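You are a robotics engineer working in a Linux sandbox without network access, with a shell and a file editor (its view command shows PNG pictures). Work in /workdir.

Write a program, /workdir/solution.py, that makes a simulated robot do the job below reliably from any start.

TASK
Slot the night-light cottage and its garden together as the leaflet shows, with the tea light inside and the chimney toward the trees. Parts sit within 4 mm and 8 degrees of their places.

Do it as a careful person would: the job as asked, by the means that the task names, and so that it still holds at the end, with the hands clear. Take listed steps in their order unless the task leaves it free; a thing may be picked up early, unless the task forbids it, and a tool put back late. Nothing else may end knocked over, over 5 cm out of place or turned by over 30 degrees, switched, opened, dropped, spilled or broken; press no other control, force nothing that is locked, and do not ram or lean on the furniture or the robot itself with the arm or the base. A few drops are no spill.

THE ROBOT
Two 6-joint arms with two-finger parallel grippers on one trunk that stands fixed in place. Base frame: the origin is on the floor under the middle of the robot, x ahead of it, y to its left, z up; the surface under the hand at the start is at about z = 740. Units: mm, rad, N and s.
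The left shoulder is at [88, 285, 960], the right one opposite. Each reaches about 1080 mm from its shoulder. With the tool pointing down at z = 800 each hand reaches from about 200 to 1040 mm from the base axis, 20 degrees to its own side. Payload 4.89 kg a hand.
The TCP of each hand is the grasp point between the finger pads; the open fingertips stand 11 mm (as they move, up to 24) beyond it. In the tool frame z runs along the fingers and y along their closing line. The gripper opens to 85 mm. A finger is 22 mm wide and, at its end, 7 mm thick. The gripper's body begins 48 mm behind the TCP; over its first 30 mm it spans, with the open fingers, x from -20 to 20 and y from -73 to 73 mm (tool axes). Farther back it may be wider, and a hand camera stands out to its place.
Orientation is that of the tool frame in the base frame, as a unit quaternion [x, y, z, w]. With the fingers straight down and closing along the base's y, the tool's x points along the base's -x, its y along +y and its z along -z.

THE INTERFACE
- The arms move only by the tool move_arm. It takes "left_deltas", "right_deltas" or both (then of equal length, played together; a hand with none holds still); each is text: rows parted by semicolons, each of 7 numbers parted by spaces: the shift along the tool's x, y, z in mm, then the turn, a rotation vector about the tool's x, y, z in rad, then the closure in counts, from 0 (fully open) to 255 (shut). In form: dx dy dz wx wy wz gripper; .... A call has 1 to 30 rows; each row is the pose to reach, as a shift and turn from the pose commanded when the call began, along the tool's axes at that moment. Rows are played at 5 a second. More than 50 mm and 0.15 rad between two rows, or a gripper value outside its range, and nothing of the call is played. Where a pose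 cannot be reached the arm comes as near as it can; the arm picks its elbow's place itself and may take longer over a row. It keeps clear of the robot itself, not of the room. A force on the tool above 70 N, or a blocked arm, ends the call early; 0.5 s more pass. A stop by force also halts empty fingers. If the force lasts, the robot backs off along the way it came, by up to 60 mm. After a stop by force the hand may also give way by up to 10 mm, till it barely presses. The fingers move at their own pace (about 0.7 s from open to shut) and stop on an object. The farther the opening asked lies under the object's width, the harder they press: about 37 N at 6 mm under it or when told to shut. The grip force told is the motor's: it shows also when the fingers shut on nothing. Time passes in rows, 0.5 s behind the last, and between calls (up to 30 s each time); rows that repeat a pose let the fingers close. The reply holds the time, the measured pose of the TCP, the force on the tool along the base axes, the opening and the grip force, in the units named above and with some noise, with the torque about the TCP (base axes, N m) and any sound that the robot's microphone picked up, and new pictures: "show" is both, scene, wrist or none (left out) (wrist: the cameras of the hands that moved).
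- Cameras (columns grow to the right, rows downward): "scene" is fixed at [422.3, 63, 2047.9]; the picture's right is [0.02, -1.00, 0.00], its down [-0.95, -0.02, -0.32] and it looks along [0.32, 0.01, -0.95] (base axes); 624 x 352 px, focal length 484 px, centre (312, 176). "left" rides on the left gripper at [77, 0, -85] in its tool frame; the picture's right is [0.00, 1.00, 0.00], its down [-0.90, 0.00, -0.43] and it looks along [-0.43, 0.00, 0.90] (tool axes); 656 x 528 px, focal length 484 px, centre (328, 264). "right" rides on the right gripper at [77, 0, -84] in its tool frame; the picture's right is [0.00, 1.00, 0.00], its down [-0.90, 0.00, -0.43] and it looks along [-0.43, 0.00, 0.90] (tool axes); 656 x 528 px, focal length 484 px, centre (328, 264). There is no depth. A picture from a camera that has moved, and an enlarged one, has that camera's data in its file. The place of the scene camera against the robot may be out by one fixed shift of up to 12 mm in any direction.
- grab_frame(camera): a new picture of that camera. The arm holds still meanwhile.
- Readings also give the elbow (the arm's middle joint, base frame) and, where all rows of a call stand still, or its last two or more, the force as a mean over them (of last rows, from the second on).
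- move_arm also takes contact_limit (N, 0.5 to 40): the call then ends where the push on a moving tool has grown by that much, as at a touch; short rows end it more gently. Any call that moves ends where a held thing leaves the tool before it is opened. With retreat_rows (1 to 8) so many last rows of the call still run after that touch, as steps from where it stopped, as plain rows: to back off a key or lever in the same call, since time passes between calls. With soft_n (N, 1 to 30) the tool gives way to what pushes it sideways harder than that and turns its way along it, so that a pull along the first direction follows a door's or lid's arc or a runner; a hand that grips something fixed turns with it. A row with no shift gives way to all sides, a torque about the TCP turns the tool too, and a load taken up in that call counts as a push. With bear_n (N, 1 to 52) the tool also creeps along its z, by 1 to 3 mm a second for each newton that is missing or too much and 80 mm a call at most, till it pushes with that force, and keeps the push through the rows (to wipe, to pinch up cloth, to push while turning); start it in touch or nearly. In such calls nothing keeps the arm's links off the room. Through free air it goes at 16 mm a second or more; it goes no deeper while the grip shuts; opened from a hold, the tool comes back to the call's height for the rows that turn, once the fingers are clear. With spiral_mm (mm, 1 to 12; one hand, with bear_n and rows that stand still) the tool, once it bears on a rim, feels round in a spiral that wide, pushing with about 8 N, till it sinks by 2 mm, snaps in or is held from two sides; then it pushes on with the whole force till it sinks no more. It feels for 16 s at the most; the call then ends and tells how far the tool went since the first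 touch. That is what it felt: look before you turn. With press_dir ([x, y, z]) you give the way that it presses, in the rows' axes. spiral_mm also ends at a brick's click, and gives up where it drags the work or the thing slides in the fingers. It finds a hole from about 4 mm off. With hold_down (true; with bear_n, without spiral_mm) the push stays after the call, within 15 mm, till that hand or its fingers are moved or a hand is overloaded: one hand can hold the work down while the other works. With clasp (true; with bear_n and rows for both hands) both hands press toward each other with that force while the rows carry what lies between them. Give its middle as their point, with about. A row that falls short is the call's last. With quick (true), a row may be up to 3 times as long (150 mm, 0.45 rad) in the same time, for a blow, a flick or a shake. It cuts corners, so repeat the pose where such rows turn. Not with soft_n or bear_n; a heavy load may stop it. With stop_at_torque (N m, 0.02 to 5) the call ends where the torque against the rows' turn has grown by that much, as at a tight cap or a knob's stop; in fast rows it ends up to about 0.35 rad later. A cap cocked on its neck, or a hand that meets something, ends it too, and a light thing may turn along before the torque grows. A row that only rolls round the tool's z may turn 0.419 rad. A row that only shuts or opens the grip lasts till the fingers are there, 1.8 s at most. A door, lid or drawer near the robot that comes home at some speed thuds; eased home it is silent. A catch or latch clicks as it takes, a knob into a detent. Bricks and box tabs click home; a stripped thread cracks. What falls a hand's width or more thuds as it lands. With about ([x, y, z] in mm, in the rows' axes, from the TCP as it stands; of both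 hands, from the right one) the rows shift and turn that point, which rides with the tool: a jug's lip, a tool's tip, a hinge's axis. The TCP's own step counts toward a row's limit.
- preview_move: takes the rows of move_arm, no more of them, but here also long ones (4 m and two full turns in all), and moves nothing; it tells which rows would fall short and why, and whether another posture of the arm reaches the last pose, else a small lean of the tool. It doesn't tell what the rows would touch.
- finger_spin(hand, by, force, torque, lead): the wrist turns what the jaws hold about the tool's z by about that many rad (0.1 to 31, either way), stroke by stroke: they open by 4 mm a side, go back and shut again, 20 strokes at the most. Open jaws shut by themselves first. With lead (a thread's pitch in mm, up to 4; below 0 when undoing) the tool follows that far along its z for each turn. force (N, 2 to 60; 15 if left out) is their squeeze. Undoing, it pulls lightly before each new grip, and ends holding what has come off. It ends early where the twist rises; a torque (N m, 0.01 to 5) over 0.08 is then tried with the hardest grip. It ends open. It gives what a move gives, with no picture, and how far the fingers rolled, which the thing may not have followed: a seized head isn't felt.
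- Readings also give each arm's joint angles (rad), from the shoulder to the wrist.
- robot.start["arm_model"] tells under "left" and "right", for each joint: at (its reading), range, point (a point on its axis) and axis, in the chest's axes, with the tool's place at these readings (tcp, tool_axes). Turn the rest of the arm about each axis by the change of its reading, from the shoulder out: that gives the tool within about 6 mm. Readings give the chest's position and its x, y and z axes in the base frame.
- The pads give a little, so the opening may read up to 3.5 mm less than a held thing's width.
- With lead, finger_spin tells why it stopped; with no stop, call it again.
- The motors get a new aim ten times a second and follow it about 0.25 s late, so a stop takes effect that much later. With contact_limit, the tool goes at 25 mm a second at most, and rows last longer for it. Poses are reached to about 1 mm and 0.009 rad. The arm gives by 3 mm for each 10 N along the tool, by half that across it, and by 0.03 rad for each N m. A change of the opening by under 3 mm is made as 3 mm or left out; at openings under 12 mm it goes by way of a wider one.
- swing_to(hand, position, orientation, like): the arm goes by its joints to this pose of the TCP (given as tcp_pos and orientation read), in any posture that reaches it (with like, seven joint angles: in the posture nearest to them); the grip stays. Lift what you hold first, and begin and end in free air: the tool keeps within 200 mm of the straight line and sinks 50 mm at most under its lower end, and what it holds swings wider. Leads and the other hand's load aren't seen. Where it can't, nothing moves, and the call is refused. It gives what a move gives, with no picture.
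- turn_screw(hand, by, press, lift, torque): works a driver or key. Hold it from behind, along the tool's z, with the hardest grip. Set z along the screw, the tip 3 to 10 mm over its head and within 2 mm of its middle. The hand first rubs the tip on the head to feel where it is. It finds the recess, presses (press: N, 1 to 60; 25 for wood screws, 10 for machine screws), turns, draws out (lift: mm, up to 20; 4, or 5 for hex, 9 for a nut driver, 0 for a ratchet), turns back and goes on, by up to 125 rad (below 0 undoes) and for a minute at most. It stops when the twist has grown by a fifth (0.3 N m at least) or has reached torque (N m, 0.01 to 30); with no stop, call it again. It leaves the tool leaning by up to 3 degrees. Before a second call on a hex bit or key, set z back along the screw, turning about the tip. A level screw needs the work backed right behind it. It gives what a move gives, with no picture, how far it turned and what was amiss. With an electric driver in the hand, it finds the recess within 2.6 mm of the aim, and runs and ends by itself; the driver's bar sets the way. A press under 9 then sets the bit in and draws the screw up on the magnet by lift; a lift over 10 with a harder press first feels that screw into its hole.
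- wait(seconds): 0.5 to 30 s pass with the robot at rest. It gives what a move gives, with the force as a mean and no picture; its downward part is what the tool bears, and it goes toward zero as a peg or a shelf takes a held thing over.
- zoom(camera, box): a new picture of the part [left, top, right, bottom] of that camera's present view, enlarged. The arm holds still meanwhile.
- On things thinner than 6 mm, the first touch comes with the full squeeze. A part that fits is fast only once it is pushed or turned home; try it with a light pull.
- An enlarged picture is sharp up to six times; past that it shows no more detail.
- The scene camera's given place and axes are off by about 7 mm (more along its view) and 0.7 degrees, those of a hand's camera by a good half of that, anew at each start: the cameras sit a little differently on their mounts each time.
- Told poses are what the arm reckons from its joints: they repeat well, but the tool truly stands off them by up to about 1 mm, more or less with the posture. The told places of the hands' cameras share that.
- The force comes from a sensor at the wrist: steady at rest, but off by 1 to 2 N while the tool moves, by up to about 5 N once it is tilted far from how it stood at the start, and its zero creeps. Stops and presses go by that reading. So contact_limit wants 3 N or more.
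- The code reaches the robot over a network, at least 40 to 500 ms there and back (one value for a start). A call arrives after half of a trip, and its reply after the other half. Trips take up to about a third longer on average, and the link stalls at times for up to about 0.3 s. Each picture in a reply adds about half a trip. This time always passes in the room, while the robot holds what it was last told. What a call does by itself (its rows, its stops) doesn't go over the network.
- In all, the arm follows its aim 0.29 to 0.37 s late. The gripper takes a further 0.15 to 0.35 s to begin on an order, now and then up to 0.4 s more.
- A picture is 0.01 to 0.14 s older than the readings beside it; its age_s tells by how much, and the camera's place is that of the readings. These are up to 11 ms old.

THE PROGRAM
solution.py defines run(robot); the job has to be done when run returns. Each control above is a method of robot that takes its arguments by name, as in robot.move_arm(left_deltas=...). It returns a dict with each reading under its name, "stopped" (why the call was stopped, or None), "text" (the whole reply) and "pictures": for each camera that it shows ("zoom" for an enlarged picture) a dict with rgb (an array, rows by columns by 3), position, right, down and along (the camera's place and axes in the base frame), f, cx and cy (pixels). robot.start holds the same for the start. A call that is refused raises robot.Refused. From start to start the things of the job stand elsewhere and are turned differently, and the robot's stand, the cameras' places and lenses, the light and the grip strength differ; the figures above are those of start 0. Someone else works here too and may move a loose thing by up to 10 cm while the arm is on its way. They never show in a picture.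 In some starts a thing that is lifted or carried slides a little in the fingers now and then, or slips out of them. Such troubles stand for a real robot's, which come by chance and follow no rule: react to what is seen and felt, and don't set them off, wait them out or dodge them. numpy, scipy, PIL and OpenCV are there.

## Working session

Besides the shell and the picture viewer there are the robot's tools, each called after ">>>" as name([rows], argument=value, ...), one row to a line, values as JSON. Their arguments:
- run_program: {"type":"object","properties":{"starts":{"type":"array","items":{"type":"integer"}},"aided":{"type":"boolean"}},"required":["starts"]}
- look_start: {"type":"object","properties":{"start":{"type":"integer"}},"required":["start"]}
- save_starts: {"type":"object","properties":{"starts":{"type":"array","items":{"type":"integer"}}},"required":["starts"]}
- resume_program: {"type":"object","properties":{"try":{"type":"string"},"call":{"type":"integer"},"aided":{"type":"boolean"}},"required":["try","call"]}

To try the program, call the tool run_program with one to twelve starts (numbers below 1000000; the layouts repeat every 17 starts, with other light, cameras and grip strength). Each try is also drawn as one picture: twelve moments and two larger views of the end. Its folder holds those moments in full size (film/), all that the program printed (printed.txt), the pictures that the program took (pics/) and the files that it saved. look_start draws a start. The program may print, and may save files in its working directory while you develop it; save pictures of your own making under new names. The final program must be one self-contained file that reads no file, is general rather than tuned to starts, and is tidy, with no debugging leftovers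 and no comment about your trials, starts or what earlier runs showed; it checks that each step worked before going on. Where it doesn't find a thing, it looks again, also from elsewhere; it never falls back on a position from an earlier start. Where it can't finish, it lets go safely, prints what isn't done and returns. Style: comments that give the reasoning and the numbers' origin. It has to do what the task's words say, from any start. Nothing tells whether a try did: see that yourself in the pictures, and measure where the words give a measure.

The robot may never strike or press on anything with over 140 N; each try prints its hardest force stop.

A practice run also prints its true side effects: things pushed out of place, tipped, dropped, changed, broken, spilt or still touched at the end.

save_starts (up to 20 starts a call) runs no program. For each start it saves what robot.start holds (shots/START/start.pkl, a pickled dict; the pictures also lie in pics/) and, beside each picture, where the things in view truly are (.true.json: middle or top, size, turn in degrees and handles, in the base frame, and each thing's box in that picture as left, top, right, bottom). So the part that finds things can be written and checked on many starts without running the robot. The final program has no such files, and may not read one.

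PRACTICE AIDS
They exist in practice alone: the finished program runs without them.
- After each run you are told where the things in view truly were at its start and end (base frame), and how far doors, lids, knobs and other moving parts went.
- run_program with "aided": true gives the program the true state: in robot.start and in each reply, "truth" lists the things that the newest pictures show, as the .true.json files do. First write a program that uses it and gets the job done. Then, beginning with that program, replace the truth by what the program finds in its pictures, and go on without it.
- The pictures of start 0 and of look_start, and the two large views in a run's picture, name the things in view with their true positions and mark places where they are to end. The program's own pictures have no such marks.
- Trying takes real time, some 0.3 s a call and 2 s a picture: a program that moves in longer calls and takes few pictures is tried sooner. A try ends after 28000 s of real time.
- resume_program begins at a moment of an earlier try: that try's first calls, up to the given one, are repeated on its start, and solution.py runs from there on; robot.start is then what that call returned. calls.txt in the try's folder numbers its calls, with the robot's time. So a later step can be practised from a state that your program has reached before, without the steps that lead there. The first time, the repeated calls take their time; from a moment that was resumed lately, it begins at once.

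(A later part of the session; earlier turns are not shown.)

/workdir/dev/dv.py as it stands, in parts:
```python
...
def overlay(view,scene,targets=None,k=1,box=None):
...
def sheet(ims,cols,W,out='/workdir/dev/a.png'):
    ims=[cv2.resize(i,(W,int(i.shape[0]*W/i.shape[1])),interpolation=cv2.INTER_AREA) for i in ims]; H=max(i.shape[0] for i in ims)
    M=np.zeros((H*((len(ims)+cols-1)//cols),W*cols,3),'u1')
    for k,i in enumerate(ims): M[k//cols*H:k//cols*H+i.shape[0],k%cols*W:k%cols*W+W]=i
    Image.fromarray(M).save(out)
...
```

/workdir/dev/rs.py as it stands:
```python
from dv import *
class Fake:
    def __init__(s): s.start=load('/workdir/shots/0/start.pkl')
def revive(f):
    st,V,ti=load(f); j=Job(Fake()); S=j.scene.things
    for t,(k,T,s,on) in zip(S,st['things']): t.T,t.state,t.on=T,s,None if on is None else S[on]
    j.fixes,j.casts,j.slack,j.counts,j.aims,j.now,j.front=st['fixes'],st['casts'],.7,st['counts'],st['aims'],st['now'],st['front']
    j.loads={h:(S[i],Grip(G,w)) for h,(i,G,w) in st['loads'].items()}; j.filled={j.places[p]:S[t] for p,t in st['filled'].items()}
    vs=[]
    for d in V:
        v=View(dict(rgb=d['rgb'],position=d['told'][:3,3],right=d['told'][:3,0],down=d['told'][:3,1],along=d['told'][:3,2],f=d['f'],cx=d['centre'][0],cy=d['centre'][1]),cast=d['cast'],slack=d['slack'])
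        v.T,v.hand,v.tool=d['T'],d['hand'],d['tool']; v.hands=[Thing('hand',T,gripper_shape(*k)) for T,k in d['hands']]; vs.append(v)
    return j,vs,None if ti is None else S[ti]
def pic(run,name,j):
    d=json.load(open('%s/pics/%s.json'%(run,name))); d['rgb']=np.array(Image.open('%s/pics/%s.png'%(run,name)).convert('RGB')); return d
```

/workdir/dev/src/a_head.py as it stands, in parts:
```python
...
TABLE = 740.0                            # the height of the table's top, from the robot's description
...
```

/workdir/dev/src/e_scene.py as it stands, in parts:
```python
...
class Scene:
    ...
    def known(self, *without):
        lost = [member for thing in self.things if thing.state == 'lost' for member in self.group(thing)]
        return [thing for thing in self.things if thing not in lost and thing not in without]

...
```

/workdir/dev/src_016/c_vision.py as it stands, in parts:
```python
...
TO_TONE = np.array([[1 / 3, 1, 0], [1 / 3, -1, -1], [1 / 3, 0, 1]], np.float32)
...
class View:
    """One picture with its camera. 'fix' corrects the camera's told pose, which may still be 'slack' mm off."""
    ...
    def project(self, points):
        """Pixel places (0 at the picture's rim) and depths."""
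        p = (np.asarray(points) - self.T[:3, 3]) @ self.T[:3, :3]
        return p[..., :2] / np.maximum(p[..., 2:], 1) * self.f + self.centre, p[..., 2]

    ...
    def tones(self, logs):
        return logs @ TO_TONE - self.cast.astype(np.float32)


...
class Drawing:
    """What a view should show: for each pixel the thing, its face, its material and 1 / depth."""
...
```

>>> run_program(starts=[68,73,79,81,82,71,77,76])

```text
start 68: the program ran to its end; ended at 1700 s after 688 calls; force stops 0; side effects: none; picture: runs/017_start68/film.png
truly, at the start (base frame, mm): cottage garden base middle [836.0, 76.0, 748.0], turned -83.0 degrees; battery tea light middle [821.0, 83.0, 773.0], turned 87.0 degrees; cottage door wall middle [832.0, 329.0, 778.0], turned -103.0 degrees; cottage window wall middle [872.0, 320.0, 778.0], turned -103.0 degrees; pink cottage gable middle [911.0, 311.0, 786.0], turned -103.0 degrees; pink cottage gable middle [950.0, 303.0, 786.0], turned -103.0 degrees; red cottage roof middle [716.0, 389.0, 771.0], turned 94.0 degrees; grey chimney middle [989.0, -160.0, 762.0], turned 20.0 degrees; green tree stem middle [935.0, -153.0, 781.0], turned -89.0 degrees; green tree crown middle [937.0, -237.0, 789.0], turned -89.0 degrees; teal tree stem middle [897.0, -238.0, 772.0], turned -89.0 degrees; teal tree crown middle [895.0, -154.0, 779.0], turned -89.0 degrees; white picket fence middle [815.0, -153.0, 762.0], turned -89.0 degrees; white picket fence middle [817.0, -243.0, 762.0], turned -89.0 degrees; white picket fence middle [856.0, -197.0, 762.0], turned -89.0 degrees; red toadstool middle [745.0, -86.0, 757.0], turned -124.0 degrees
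truly, at the end (base frame, mm): cottage garden base middle [758.0, 68.0, 748.0], turned -84.0 degrees; battery tea light middle [779.0, 115.0, 768.0], turned 96.0 degrees; cottage door wall middle [752.0, 112.0, 779.0], turned 95.0 degrees; cottage window wall middle [808.0, 117.0, 779.0], turned 95.0 degrees; pink cottage gable middle [775.0, 159.0, 797.0], turned -174.0 degrees; pink cottage gable middle [784.0, 71.0, 797.0], turned 6.0 degrees; red cottage roof middle [779.0, 116.0, 831.0], turned -85.0 degrees; grey chimney middle [781.0, 90.0, 861.0], turned 95.0 degrees; green tree stem middle [804.0, -2.0, 782.0], turned -84.0 degrees; green tree crown middle [803.0, -2.0, 801.0], turned -175.0 degrees; teal tree stem middle [746.0, -10.0, 773.0], turned -84.0 degrees; teal tree crown middle [746.0, -11.0, 791.0], turned 6.0 degrees; white picket fence middle [686.0, 147.0, 763.0], turned -84.0 degrees; white picket fence middle [694.0, 65.0, 763.0], turned -84.0 degrees; white picket fence middle [702.0, -15.0, 763.0], turned -84.0 degrees; red toadstool middle [727.0, 38.0, 762.0], turned -148.0 degrees
outer gable: the gable slipped out of the fingers
inner gable: the gable slipped out of the fingers
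inner gable: the gable could not be gripped where it was
inner gable: the gable could not be gripped where it was
inner gable: the gable could not be gripped where it was
teal crown: the teal crown slipped out of the fingers
fence 2: the fence slipped out of the fingers
Done: all parts were seen in their places.

start 73: the program ran to its end; ended at 1778 s after 648 calls; force stops 0; side effects: none; picture: runs/017_start73/film.png
truly, at the start (base frame, mm): cottage garden base middle [730.0, -45.0, 748.0], turned -92.0 degrees; battery tea light middle [946.0, 1.0, 757.0], turned 115.0 degrees; cottage door wall middle [823.0, 217.0, 778.0], turned -98.0 degrees; cottage window wall middle [862.0, 212.0, 778.0], turned -98.0 degrees; pink cottage gable middle [902.0, 206.0, 786.0], turned -98.0 degrees; pink cottage gable middle [942.0, 201.0, 786.0], turned -98.0 degrees; red cottage roof middle [700.0, 155.0, 771.0], turned -9.0 degrees; grey chimney middle [944.0, -51.0, 762.0], turned -150.0 degrees; green tree stem middle [938.0, -270.0, 781.0], turned -91.0 degrees; green tree crown middle [936.0, -354.0, 789.0], turned -91.0 degrees; teal tree stem middle [896.0, -354.0, 772.0], turned -91.0 degrees; teal tree crown middle [898.0, -270.0, 779.0], turned -91.0 degrees; white picket fence middle [818.0, -265.0, 762.0], turned -91.0 degrees; white picket fence middle [816.0, -355.0, 762.0], turned -91.0 degrees; white picket fence middle [857.0, -311.0, 762.0], turned -91.0 degrees; red toadstool middle [885.0, -23.0, 757.0], turned -136.0 degrees
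truly, at the end (base frame, mm): cottage garden base middle [733.0, -47.0, 748.0], turned -89.0 degrees; cottage door wall middle [730.0, -2.0, 779.0], turned 91.0 degrees; cottage window wall middle [786.0, -1.0, 779.0], turned 91.0 degrees; pink cottage gable middle [758.0, 43.0, 797.0], turned 1.0 degrees; pink cottage gable middle [759.0, -45.0, 798.0], turned 1.0 degrees; red cottage roof middle [759.0, -1.0, 831.0], turned -89.0 degrees; grey chimney middle [759.0, -27.0, 862.0], turned -89.0 degrees; green tree stem middle [772.0, -120.0, 782.0], turned -89.0 degrees; green tree crown middle [773.0, -120.0, 801.0], turned 1.0 degrees; teal tree stem middle [714.0, -123.0, 773.0], turned -89.0 degrees; teal tree crown middle [714.0, -123.0, 791.0], turned -180.0 degrees; white picket fence middle [669.0, -44.0, 763.0], turned -89.0 degrees; white picket fence middle [667.0, 38.0, 763.0], turned 91.0 degrees; white picket fence middle [670.0, -124.0, 763.0], turned 91.0 degrees; red toadstool middle [695.0, 55.0, 762.0], turned -89.0 degrees; red toadstool middle [700.0, -73.0, 762.0], turned 81.0 degrees
tea light: the tea light slipped out of the fingers
door wall: the door wall slipped out of the fingers
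outer gable: the gable slipped out of the fingers
inner gable: the gable slipped out of the fingers
teal crown: the teal crown slipped out of the fingers
Done: all parts were seen in their places.

start 79: the program ran to its end; ended at 1903 s after 680 calls; force stops 0; side effects: none; picture: runs/017_start79/film.png
truly, at the start (base frame, mm): cottage garden base middle [822.0, 9.0, 748.0], turned 46.0 degrees; battery tea light middle [712.0, -2.0, 773.0], turned 82.0 degrees; cottage door wall middle [823.0, 293.0, 778.0], turned -102.0 degrees; cottage window wall middle [863.0, 285.0, 778.0], turned -102.0 degrees; pink cottage gable middle [902.0, 277.0, 786.0], turned -102.0 degrees; pink cottage gable middle [941.0, 269.0, 786.0], turned -102.0 degrees; red cottage roof middle [696.0, 267.0, 771.0], turned 166.0 degrees; grey chimney middle [857.0, -128.0, 762.0], turned 8.0 degrees; green tree stem middle [982.0, -228.0, 781.0], turned -96.0 degrees; green tree crown middle [974.0, -312.0, 789.0], turned -96.0 degrees; teal tree stem middle [934.0, -308.0, 772.0], turned -96.0 degrees; teal tree crown middle [942.0, -224.0, 779.0], turned -96.0 degrees; white picket fence middle [863.0, -213.0, 762.0], turned -96.0 degrees; white picket fence middle [854.0, -303.0, 762.0], turned -96.0 degrees; white picket fence middle [898.0, -262.0, 762.0], turned -96.0 degrees; red toadstool middle [751.0, -415.0, 757.0], turned 119.0 degrees
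truly, at the end (base frame, mm): cottage garden base middle [782.0, 8.0, 748.0], turned 44.0 degrees; cottage door wall middle [751.0, -24.0, 779.0], turned -136.0 degrees; cottage window wall middle [712.0, 16.0, 779.0], turned -136.0 degrees; pink cottage gable middle [700.0, -35.0, 797.0], turned 134.0 degrees; pink cottage gable middle [763.0, 27.0, 797.0], turned 134.0 degrees; red cottage roof middle [732.0, -4.0, 831.0], turned 44.0 degrees; grey chimney middle [751.0, 14.0, 861.0], turned 44.0 degrees; green tree stem middle [809.0, 87.0, 782.0], turned -136.0 degrees; green tree crown middle [808.0, 87.0, 801.0], turned 134.0 degrees; teal tree stem middle [851.0, 47.0, 773.0], turned -136.0 degrees; teal tree crown middle [851.0, 48.0, 791.0], turned 134.0 degrees; white picket fence middle [823.0, -41.0, 763.0], turned -136.0 degrees; white picket fence middle [764.0, -98.0, 763.0], turned -136.0 degrees; white picket fence middle [881.0, 16.0, 763.0], turned -136.0 degrees; red toadstool middle [734.0, -88.0, 762.0], turned 61.0 degrees; red toadstool middle [824.0, 2.0, 762.0], turned -7.0 degrees
tea light: the tea light slipped out of the fingers
door wall: the door wall slipped out of the fingers
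inner gable: the gable slipped out of the fingers
teal crown: the teal crown slipped out of the fingers
fence 1: the fence slipped out of the fingers
Done: all parts were seen in their places.

start 81: the program ran to its end; ended at 3105 s after 1102 calls; force stops 0; side effects: none; picture: runs/017_start81/film.png
truly, at the start (base frame, mm): cottage garden base middle [760.0, 78.0, 748.0], turned -82.0 degrees; battery tea light middle [792.0, -105.0, 772.0], turned -51.0 degrees; cottage door wall middle [862.0, 330.0, 778.0], turned -104.0 degrees; cottage window wall middle [901.0, 321.0, 778.0], turned -104.0 degrees; pink cottage gable middle [940.0, 311.0, 786.0], turned -104.0 degrees; pink cottage gable middle [979.0, 301.0, 786.0], turned -104.0 degrees; red cottage roof middle [725.0, 321.0, 771.0], turned 5.0 degrees; grey chimney middle [816.0, -292.0, 762.0], turned 61.0 degrees; green tree stem middle [943.0, -141.0, 781.0], turned -88.0 degrees; green tree crown middle [946.0, -225.0, 789.0], turned -88.0 degrees; teal tree stem middle [906.0, -226.0, 772.0], turned -88.0 degrees; teal tree crown middle [903.0, -142.0, 779.0], turned -88.0 degrees; white picket fence middle [823.0, -141.0, 762.0], turned -88.0 degrees; white picket fence middle [826.0, -231.0, 762.0], turned -88.0 degrees; white picket fence middle [865.0, -185.0, 762.0], turned -88.0 degrees; red toadstool middle [931.0, -16.0, 757.0], turned -77.0 degrees
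truly, at the end (base frame, mm): cottage garden base middle [760.0, 81.0, 748.0], turned -82.0 degrees; cottage door wall middle [751.0, 126.0, 779.0], turned 98.0 degrees; cottage window wall middle [806.0, 133.0, 779.0], turned 98.0 degrees; pink cottage gable middle [772.0, 173.0, 797.0], turned -172.0 degrees; pink cottage gable middle [785.0, 86.0, 797.0], turned -172.0 degrees; red cottage roof middle [778.0, 130.0, 831.0], turned -82.0 degrees; grey chimney middle [782.0, 104.0, 861.0], turned 98.0 degrees; green tree stem middle [807.0, 14.0, 782.0], turned -82.0 degrees; green tree crown middle [807.0, 13.0, 801.0], turned -172.0 degrees; teal tree stem middle [750.0, 4.0, 773.0], turned -82.0 degrees; teal tree crown middle [750.0, 3.0, 791.0], turned -171.0 degrees; white picket fence middle [717.0, 102.0, 758.0], turned 98.0 degrees; white picket fence middle [684.0, 158.0, 763.0], turned -82.0 degrees; white picket fence middle [696.0, 76.0, 763.0], turned -81.0 degrees; red toadstool middle [729.0, 51.0, 762.0], turned -101.0 degrees; red toadstool middle [709.0, 177.0, 762.0], turned 89.0 degrees
tea light: the tea light slipped out of the fingers
toadstool 1: the toadstool slipped out of the fingers
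fence 1: the fence slipped out of the fingers
fence 1: the fence could not be gripped where it was
fence 1: the fence could not be gripped where it was
fence 2: it does not go in
fence 2: it does not go in
fence 2: it does not go in
fence 2: it does not go in
fence 2: it does not go in
fence 2: it does not go in
fence 2: it does not go in
fence 2: it does not go in
fence 3: the fence could not be gripped where it was
fence 3: the fence could not be gripped where it was
fence 3: the fence could not be gripped where it was
fence 3: the fence could not be gripped where it was
fence 3: the fence could not be gripped where it was
fence 3: the fence could not be gripped where it was
fence 3: the fence could not be gripped where it was
fence 3: the fence could not be gripped where it was
fence 3: the fence could not be gripped where it was
fence 3: the fence could not be gripped where it was
fence 3: the fence could not be gripped where it was
Stopped: dev budget
Not done: fence 3

start 82: the program ran to its end; ended at 3740 s after 1101 calls; force stops 0; side effects: cottage back is still touched; picture: runs/017_start82/film.png
truly, at the start (base frame, mm): cottage garden base middle [842.0, 24.0, 748.0], turned -101.0 degrees; battery tea light middle [888.0, 66.0, 773.0], turned -52.0 degrees; cottage door wall middle [839.0, 251.0, 778.0], turned -87.0 degrees; cottage window wall middle [879.0, 253.0, 778.0], turned -87.0 degrees; pink cottage gable middle [919.0, 255.0, 786.0], turned -87.0 degrees; pink cottage gable middle [959.0, 257.0, 786.0], turned -87.0 degrees; red cottage roof middle [703.0, 335.0, 771.0], turned 57.0 degrees; grey chimney middle [983.0, -89.0, 762.0], turned -5.0 degrees; green tree stem middle [948.0, -209.0, 781.0], turned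 -76.0 degrees; green tree crown middle [969.0, -291.0, 789.0], turned -76.0 degrees; teal tree stem middle [930.0, -300.0, 772.0], turned -76.0 degrees; teal tree crown middle [909.0, -219.0, 779.0], turned -76.0 degrees; white picket fence middle [831.0, -236.0, 762.0], turned -76.0 degrees; white picket fence middle [853.0, -323.0, 762.0], turned -76.0 degrees; white picket fence middle [881.0, -269.0, 762.0], turned -76.0 degrees; red toadstool middle [706.0, 5.0, 757.0], turned 49.0 degrees
truly, at the end (base frame, mm): cottage garden base middle [811.0, 4.0, 748.0], turned -99.0 degrees; battery tea light middle [844.0, 45.0, 768.0], turned -28.0 degrees; cottage door wall middle [816.0, 49.0, 779.0], turned -99.0 degrees; cottage window wall middle [942.0, 107.0, 742.0], turned -88.0 degrees; pink cottage gable middle [654.0, 197.0, 782.0], turned 0.0 degrees; pink cottage gable middle [654.0, 104.0, 782.0], turned 0.0 degrees; red cottage roof middle [703.0, 335.0, 771.0], turned 57.0 degrees; grey chimney middle [983.0, -89.0, 762.0], turned -5.0 degrees; green tree stem middle [837.0, -75.0, 782.0], turned 81.0 degrees; green tree crown middle [837.0, -75.0, 801.0], turned -9.0 degrees; teal tree stem middle [780.0, -68.0, 773.0], turned 81.0 degrees; teal tree crown middle [780.0, -68.0, 791.0], turned -9.0 degrees; white picket fence middle [760.0, 98.0, 763.0], turned 81.0 degrees; white picket fence middle [748.0, 18.0, 763.0], turned 81.0 degrees; white picket fence middle [736.0, -62.0, 763.0], turned 81.0 degrees; red toadstool middle [774.0, -17.0, 762.0], turned 11.0 degrees
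tea light: the tea light slipped out of the fingers
window wall: the window wall slipped out of the fingers
window wall: the window wall could not be gripped where it was
window wall: the window wall could not be gripped where it was
window wall: the window wall could not be gripped where it was
window wall: the window wall could not be gripped where it was
window wall: the window wall could not be gripped where it was
window wall: the window wall could not be gripped where it was
window wall: the window wall could not be gripped where it was
window wall: the window wall could not be gripped where it was
window wall: the window wall could not be gripped where it was
window wall: the window wall could not be gripped where it was
window wall: the window wall could not be gripped where it was
green stem: the green stem slipped out of the fingers
toadstool 1: the toadstool slipped out of the fingers
toadstool 2: the toadstool is no longer where it was
fence 1: the fence slipped out of the fingers
window wall: the window wall could not be gripped where it was
window wall: the window wall could not be gripped where it was
window wall: the window wall could not be gripped where it was
window wall: the window wall could not be gripped where it was
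window wall: the window wall could not be gripped where it was
window wall: the window wall could not be gripped where it was
window wall: the window wall could not be gripped where it was
window wall: the window wall could not be gripped where it was
window wall: the window wall could not be gripped where it was
window wall: the window wall could not be gripped where it was
window wall: the window wall could not be gripped where it was
window wall: the window wall could not be gripped where it was
window wall: the window wall could not be gripped where it was
window wall: the window wall could not be gripped where it was
window wall: the window wall could not be gripped where it was
window wall: the window wall could not be gripped where it was
window wall: the window wall could not be gripped where it was
window wall: the window wall could not be gripped where it was
window wall: the window wall could not be gripped where it was
window wall: the window wall could not be gripped where it was
Stopped: dev budget
Not done: window wall, outer gable, inner gable, roof, chimney

start 71: the program ran to its end; ended at 2099 s after 804 calls; force stops 0; side effects: none; picture: runs/017_start71/film.png
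truly, at the start (base frame, mm): cottage garden base middle [894.0, -37.0, 748.0], turned -101.0 degrees; battery tea light middle [647.0, -331.0, 757.0], turned 90.0 degrees; cottage door wall middle [856.0, 227.0, 778.0], turned -85.0 degrees; cottage window wall middle [896.0, 231.0, 778.0], turned -85.0 degrees; pink cottage gable middle [936.0, 235.0, 786.0], turned -85.0 degrees; pink cottage gable middle [975.0, 238.0, 786.0], turned -85.0 degrees; red cottage roof middle [694.0, 157.0, 771.0], turned 51.0 degrees; grey chimney middle [1026.0, -240.0, 749.0], turned -69.0 degrees; green tree stem middle [962.0, -243.0, 781.0], turned -90.0 degrees; green tree crown middle [963.0, -327.0, 789.0], turned -90.0 degrees; teal tree stem middle [923.0, -328.0, 772.0], turned -90.0 degrees; teal tree crown middle [922.0, -244.0, 779.0], turned -90.0 degrees; white picket fence middle [842.0, -241.0, 762.0], turned -90.0 degrees; white picket fence middle [843.0, -331.0, 762.0], turned -90.0 degrees; white picket fence middle [883.0, -286.0, 762.0], turned -90.0 degrees; red toadstool middle [713.0, -21.0, 757.0], turned 15.0 degrees
truly, at the end (base frame, mm): cottage garden base middle [795.0, 10.0, 748.0], turned -118.0 degrees; cottage door wall middle [814.0, 50.0, 779.0], turned 62.0 degrees; cottage window wall middle [864.0, 24.0, 779.0], turned 62.0 degrees; pink cottage gable middle [860.0, 76.0, 797.0], turned -28.0 degrees; pink cottage gable middle [818.0, -2.0, 797.0], turned -28.0 degrees; red cottage roof middle [840.0, 38.0, 831.0], turned -118.0 degrees; grey chimney middle [827.0, 15.0, 861.0], turned -118.0 degrees; green tree stem middle [793.0, -73.0, 782.0], turned 62.0 degrees; green tree crown middle [792.0, -73.0, 801.0], turned 152.0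 degrees; teal tree stem middle [741.0, -47.0, 773.0], turned -118.0 degrees; teal tree crown middle [741.0, -47.0, 791.0], turned 151.0 degrees; white picket fence middle [779.0, 116.0, 763.0], turned -119.0 degrees; white picket fence middle [741.0, 45.0, 763.0], turned 62.0 degrees; white picket fence middle [702.0, -26.0, 763.0], turned 61.0 degrees; red toadstool middle [753.0, 3.0, 762.0], turned -8.0 degrees; red toadstool middle [812.0, 118.0, 762.0], turned 111.0 degrees
tea light: the tea light slipped out of the fingers
tea light: the tea light was not found
tea light: the tea light was not found
tea light: the fingers did not get hold of the tea light
tea light: the fingers did not get hold of the tea light
window wall: the window wall slipped out of the fingers
green stem: the green stem slipped out of the fingers
green crown: the green crown slipped out of the fingers
fence 2: the fence slipped out of the fingers
Done: all parts were seen in their places.

start 77: the program ran to its end; ended at 1885 s after 771 calls; force stops 0; side effects: none; picture: runs/017_start77/film.png
truly, at the start (base frame, mm): cottage garden base middle [867.0, 18.0, 748.0], turned -105.0 degrees; battery tea light middle [696.0, -64.0, 757.0], turned -87.0 degrees; cottage door wall middle [868.0, 260.0, 778.0], turned -79.0 degrees; cottage window wall middle [908.0, 268.0, 778.0], turned -79.0 degrees; pink cottage gable middle [947.0, 276.0, 786.0], turned -79.0 degrees; pink cottage gable middle [986.0, 284.0, 786.0], turned -79.0 degrees; red cottage roof middle [738.0, 316.0, 771.0], turned 119.0 degrees; grey chimney middle [970.0, -368.0, 762.0], turned 74.0 degrees; green tree stem middle [954.0, -198.0, 781.0], turned -84.0 degrees; green tree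 crown middle [963.0, -282.0, 789.0], turned -84.0 degrees; teal tree stem middle [924.0, -286.0, 772.0], turned -84.0 degrees; teal tree crown middle [915.0, -203.0, 779.0], turned -84.0 degrees; white picket fence middle [835.0, -208.0, 762.0], turned -84.0 degrees; white picket fence middle [844.0, -298.0, 762.0], turned -84.0 degrees; white picket fence middle [879.0, -249.0, 762.0], turned -84.0 degrees; red toadstool middle [753.0, -403.0, 757.0], turned 94.0 degrees
truly, at the end (base frame, mm): cottage garden base middle [796.0, 4.0, 748.0], turned -97.0 degrees; battery tea light middle [827.0, 46.0, 768.0], turned -95.0 degrees; cottage door wall middle [800.0, 48.0, 779.0], turned -96.0 degrees; cottage window wall middle [855.0, 42.0, 779.0], turned -96.0 degrees; pink cottage gable middle [832.0, 89.0, 797.0], turned -7.0 degrees; pink cottage gable middle [822.0, 2.0, 797.0], turned -6.0 degrees; red cottage roof middle [827.0, 45.0, 831.0], turned -96.0 degrees; grey chimney middle [825.0, 19.0, 861.0], turned 83.0 degrees; green tree stem middle [825.0, -75.0, 782.0], turned 83.0 degrees; green tree crown middle [826.0, -75.0, 801.0], turned -7.0 degrees; teal tree stem middle [767.0, -69.0, 773.0], turned -97.0 degrees; teal tree crown middle [768.0, -69.0, 791.0], turned -7.0 degrees; white picket fence middle [743.0, 96.0, 763.0], turned -97.0 degrees; white picket fence middle [733.0, 15.0, 763.0], turned 83.0 degrees; white picket fence middle [724.0, -65.0, 763.0], turned -97.0 degrees; red toadstool middle [760.0, -18.0, 762.0], turned 142.0 degrees
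window wall: the window wall slipped out of the fingers
inner gable: the gable slipped out of the fingers
inner gable: the gable could not be gripped where it was
inner gable: the gable could not be gripped where it was
inner gable: the gable could not be gripped where it was
inner gable: the gable could not be gripped where it was
inner gable: the gable could not be gripped where it was
inner gable: the gable could not be gripped where it was
inner gable: the gable could not be gripped where it was
toadstool 1: the toadstool slipped out of the fingers
fence 3: the fence slipped out of the fingers
Done: all parts were seen in their places.

start 76: the program ran to its end; ended at 3074 s after 1101 calls; force stops 0; side effects: cottage fence on the floor; picture: runs/017_start76/film.png
truly, at the start (base frame, mm): cottage garden base middle [749.0, -11.0, 748.0], turned -11.0 degrees; battery tea light middle [622.0, 79.0, 764.0], turned -17.0 degrees; cottage door wall middle [841.0, 202.0, 778.0], turned -77.0 degrees; cottage window wall middle [880.0, 211.0, 778.0], turned -77.0 degrees; pink cottage gable middle [919.0, 220.0, 786.0], turned -77.0 degrees; pink cottage gable middle [958.0, 229.0, 786.0], turned -77.0 degrees; red cottage roof middle [711.0, 253.0, 771.0], turned 101.0 degrees; grey chimney middle [904.0, -57.0, 762.0], turned -177.0 degrees; green tree stem middle [984.0, -184.0, 781.0], turned -95.0 degrees; green tree crown middle [977.0, -268.0, 789.0], turned -95.0 degrees; teal tree stem middle [937.0, -264.0, 772.0], turned -95.0 degrees; teal tree crown middle [944.0, -181.0, 779.0], turned -95.0 degrees; white picket fence middle [865.0, -171.0, 762.0], turned -95.0 degrees; white picket fence middle [857.0, -260.0,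 762.0], turned -95.0 degrees; white picket fence middle [901.0, -219.0, 762.0], turned -95.0 degrees; red toadstool middle [647.0, -300.0, 757.0], turned 0.0 degrees
truly, at the end (base frame, mm): cottage garden base middle [750.0, -11.0, 748.0], turned -11.0 degrees; battery tea light middle [711.0, 22.0, 768.0], turned -18.0 degrees; cottage door wall middle [705.0, -4.0, 779.0], turned -11.0 degrees; cottage window wall middle [716.0, 51.0, 779.0], turned -11.0 degrees; pink cottage gable middle [667.0, 32.0, 797.0], turned -101.0 degrees; pink cottage gable middle [753.0, 14.0, 797.0], turned -101.0 degrees; red cottage roof middle [711.0, 253.0, 771.0], turned 101.0 degrees; grey chimney middle [904.0, -57.0, 762.0], turned -177.0 degrees; green tree stem middle [830.0, 12.0, 782.0], turned 169.0 degrees; green tree crown middle [830.0, 12.0, 801.0], turned -101.0 degrees; teal tree stem middle [821.0, -45.0, 773.0], turned 169.0 degrees; teal tree crown middle [821.0, -46.0, 791.0], turned -101.0 degrees; white picket fence middle [733.0, -73.0, 763.0], turned 169.0 degrees; white picket fence middle [653.0, -57.0, 763.0], turned 169.0 degrees; white picket fence middle [273.0, 226.0, 2.0], turned 1.0 degrees; red toadstool middle [643.0, -27.0, 762.0], turned -102.0 degrees
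tea light: the tea light slipped out of the fingers
tea light: the fingers did not get hold of the tea light
tea light: the fingers did not get hold of the tea light
tea light: the fingers did not get hold of the tea light
tea light: the fingers did not get hold of the tea light
tea light: the fingers did not get hold of the tea light
tea light: the fingers did not get hold of the tea light
tea light: the fingers did not get hold of the tea light
tea light: the fingers did not get hold of the tea light
tea light: the fingers did not get hold of the tea light
tea light: the fingers did not get hold of the tea light
tea light: the fingers did not get hold of the tea light
toadstool 1: the toadstool is no longer where it was
toadstool 2: the toadstool slipped out of the fingers
toadstool 2: the toadstool could not be gripped where it was
toadstool 2: the toadstool could not be gripped where it was
toadstool 2: the toadstool is no longer where it was
toadstool 2: the toadstool could not be gripped where it was
toadstool 2: the toadstool could not be gripped where it was
toadstool 2: the toadstool could not be gripped where it was
toadstool 2: the toadstool could not be gripped where it was
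toadstool 2: the toadstool could not be gripped where it was
toadstool 2: the toadstool could not be gripped where it was
toadstool 2: the toadstool could not be gripped where it was
toadstool 2: the toadstool could not be gripped where it was
fence 3: the fence slipped out of the fingers
fence 3: the fence slipped out of the fingers
fence 3: the fence was not found
fence 3: the fence was not found
fence 3: the fence was not found
fence 3: the fence was not found
fence 3: the fence was not found
fence 3: the fence was not found
fence 3: the fence was not found
fence 3: the fence was not found
fence 3: the fence was not found
Stopped: dev budget
Not done: tea light, roof, chimney, toadstool 2, fence 3
```

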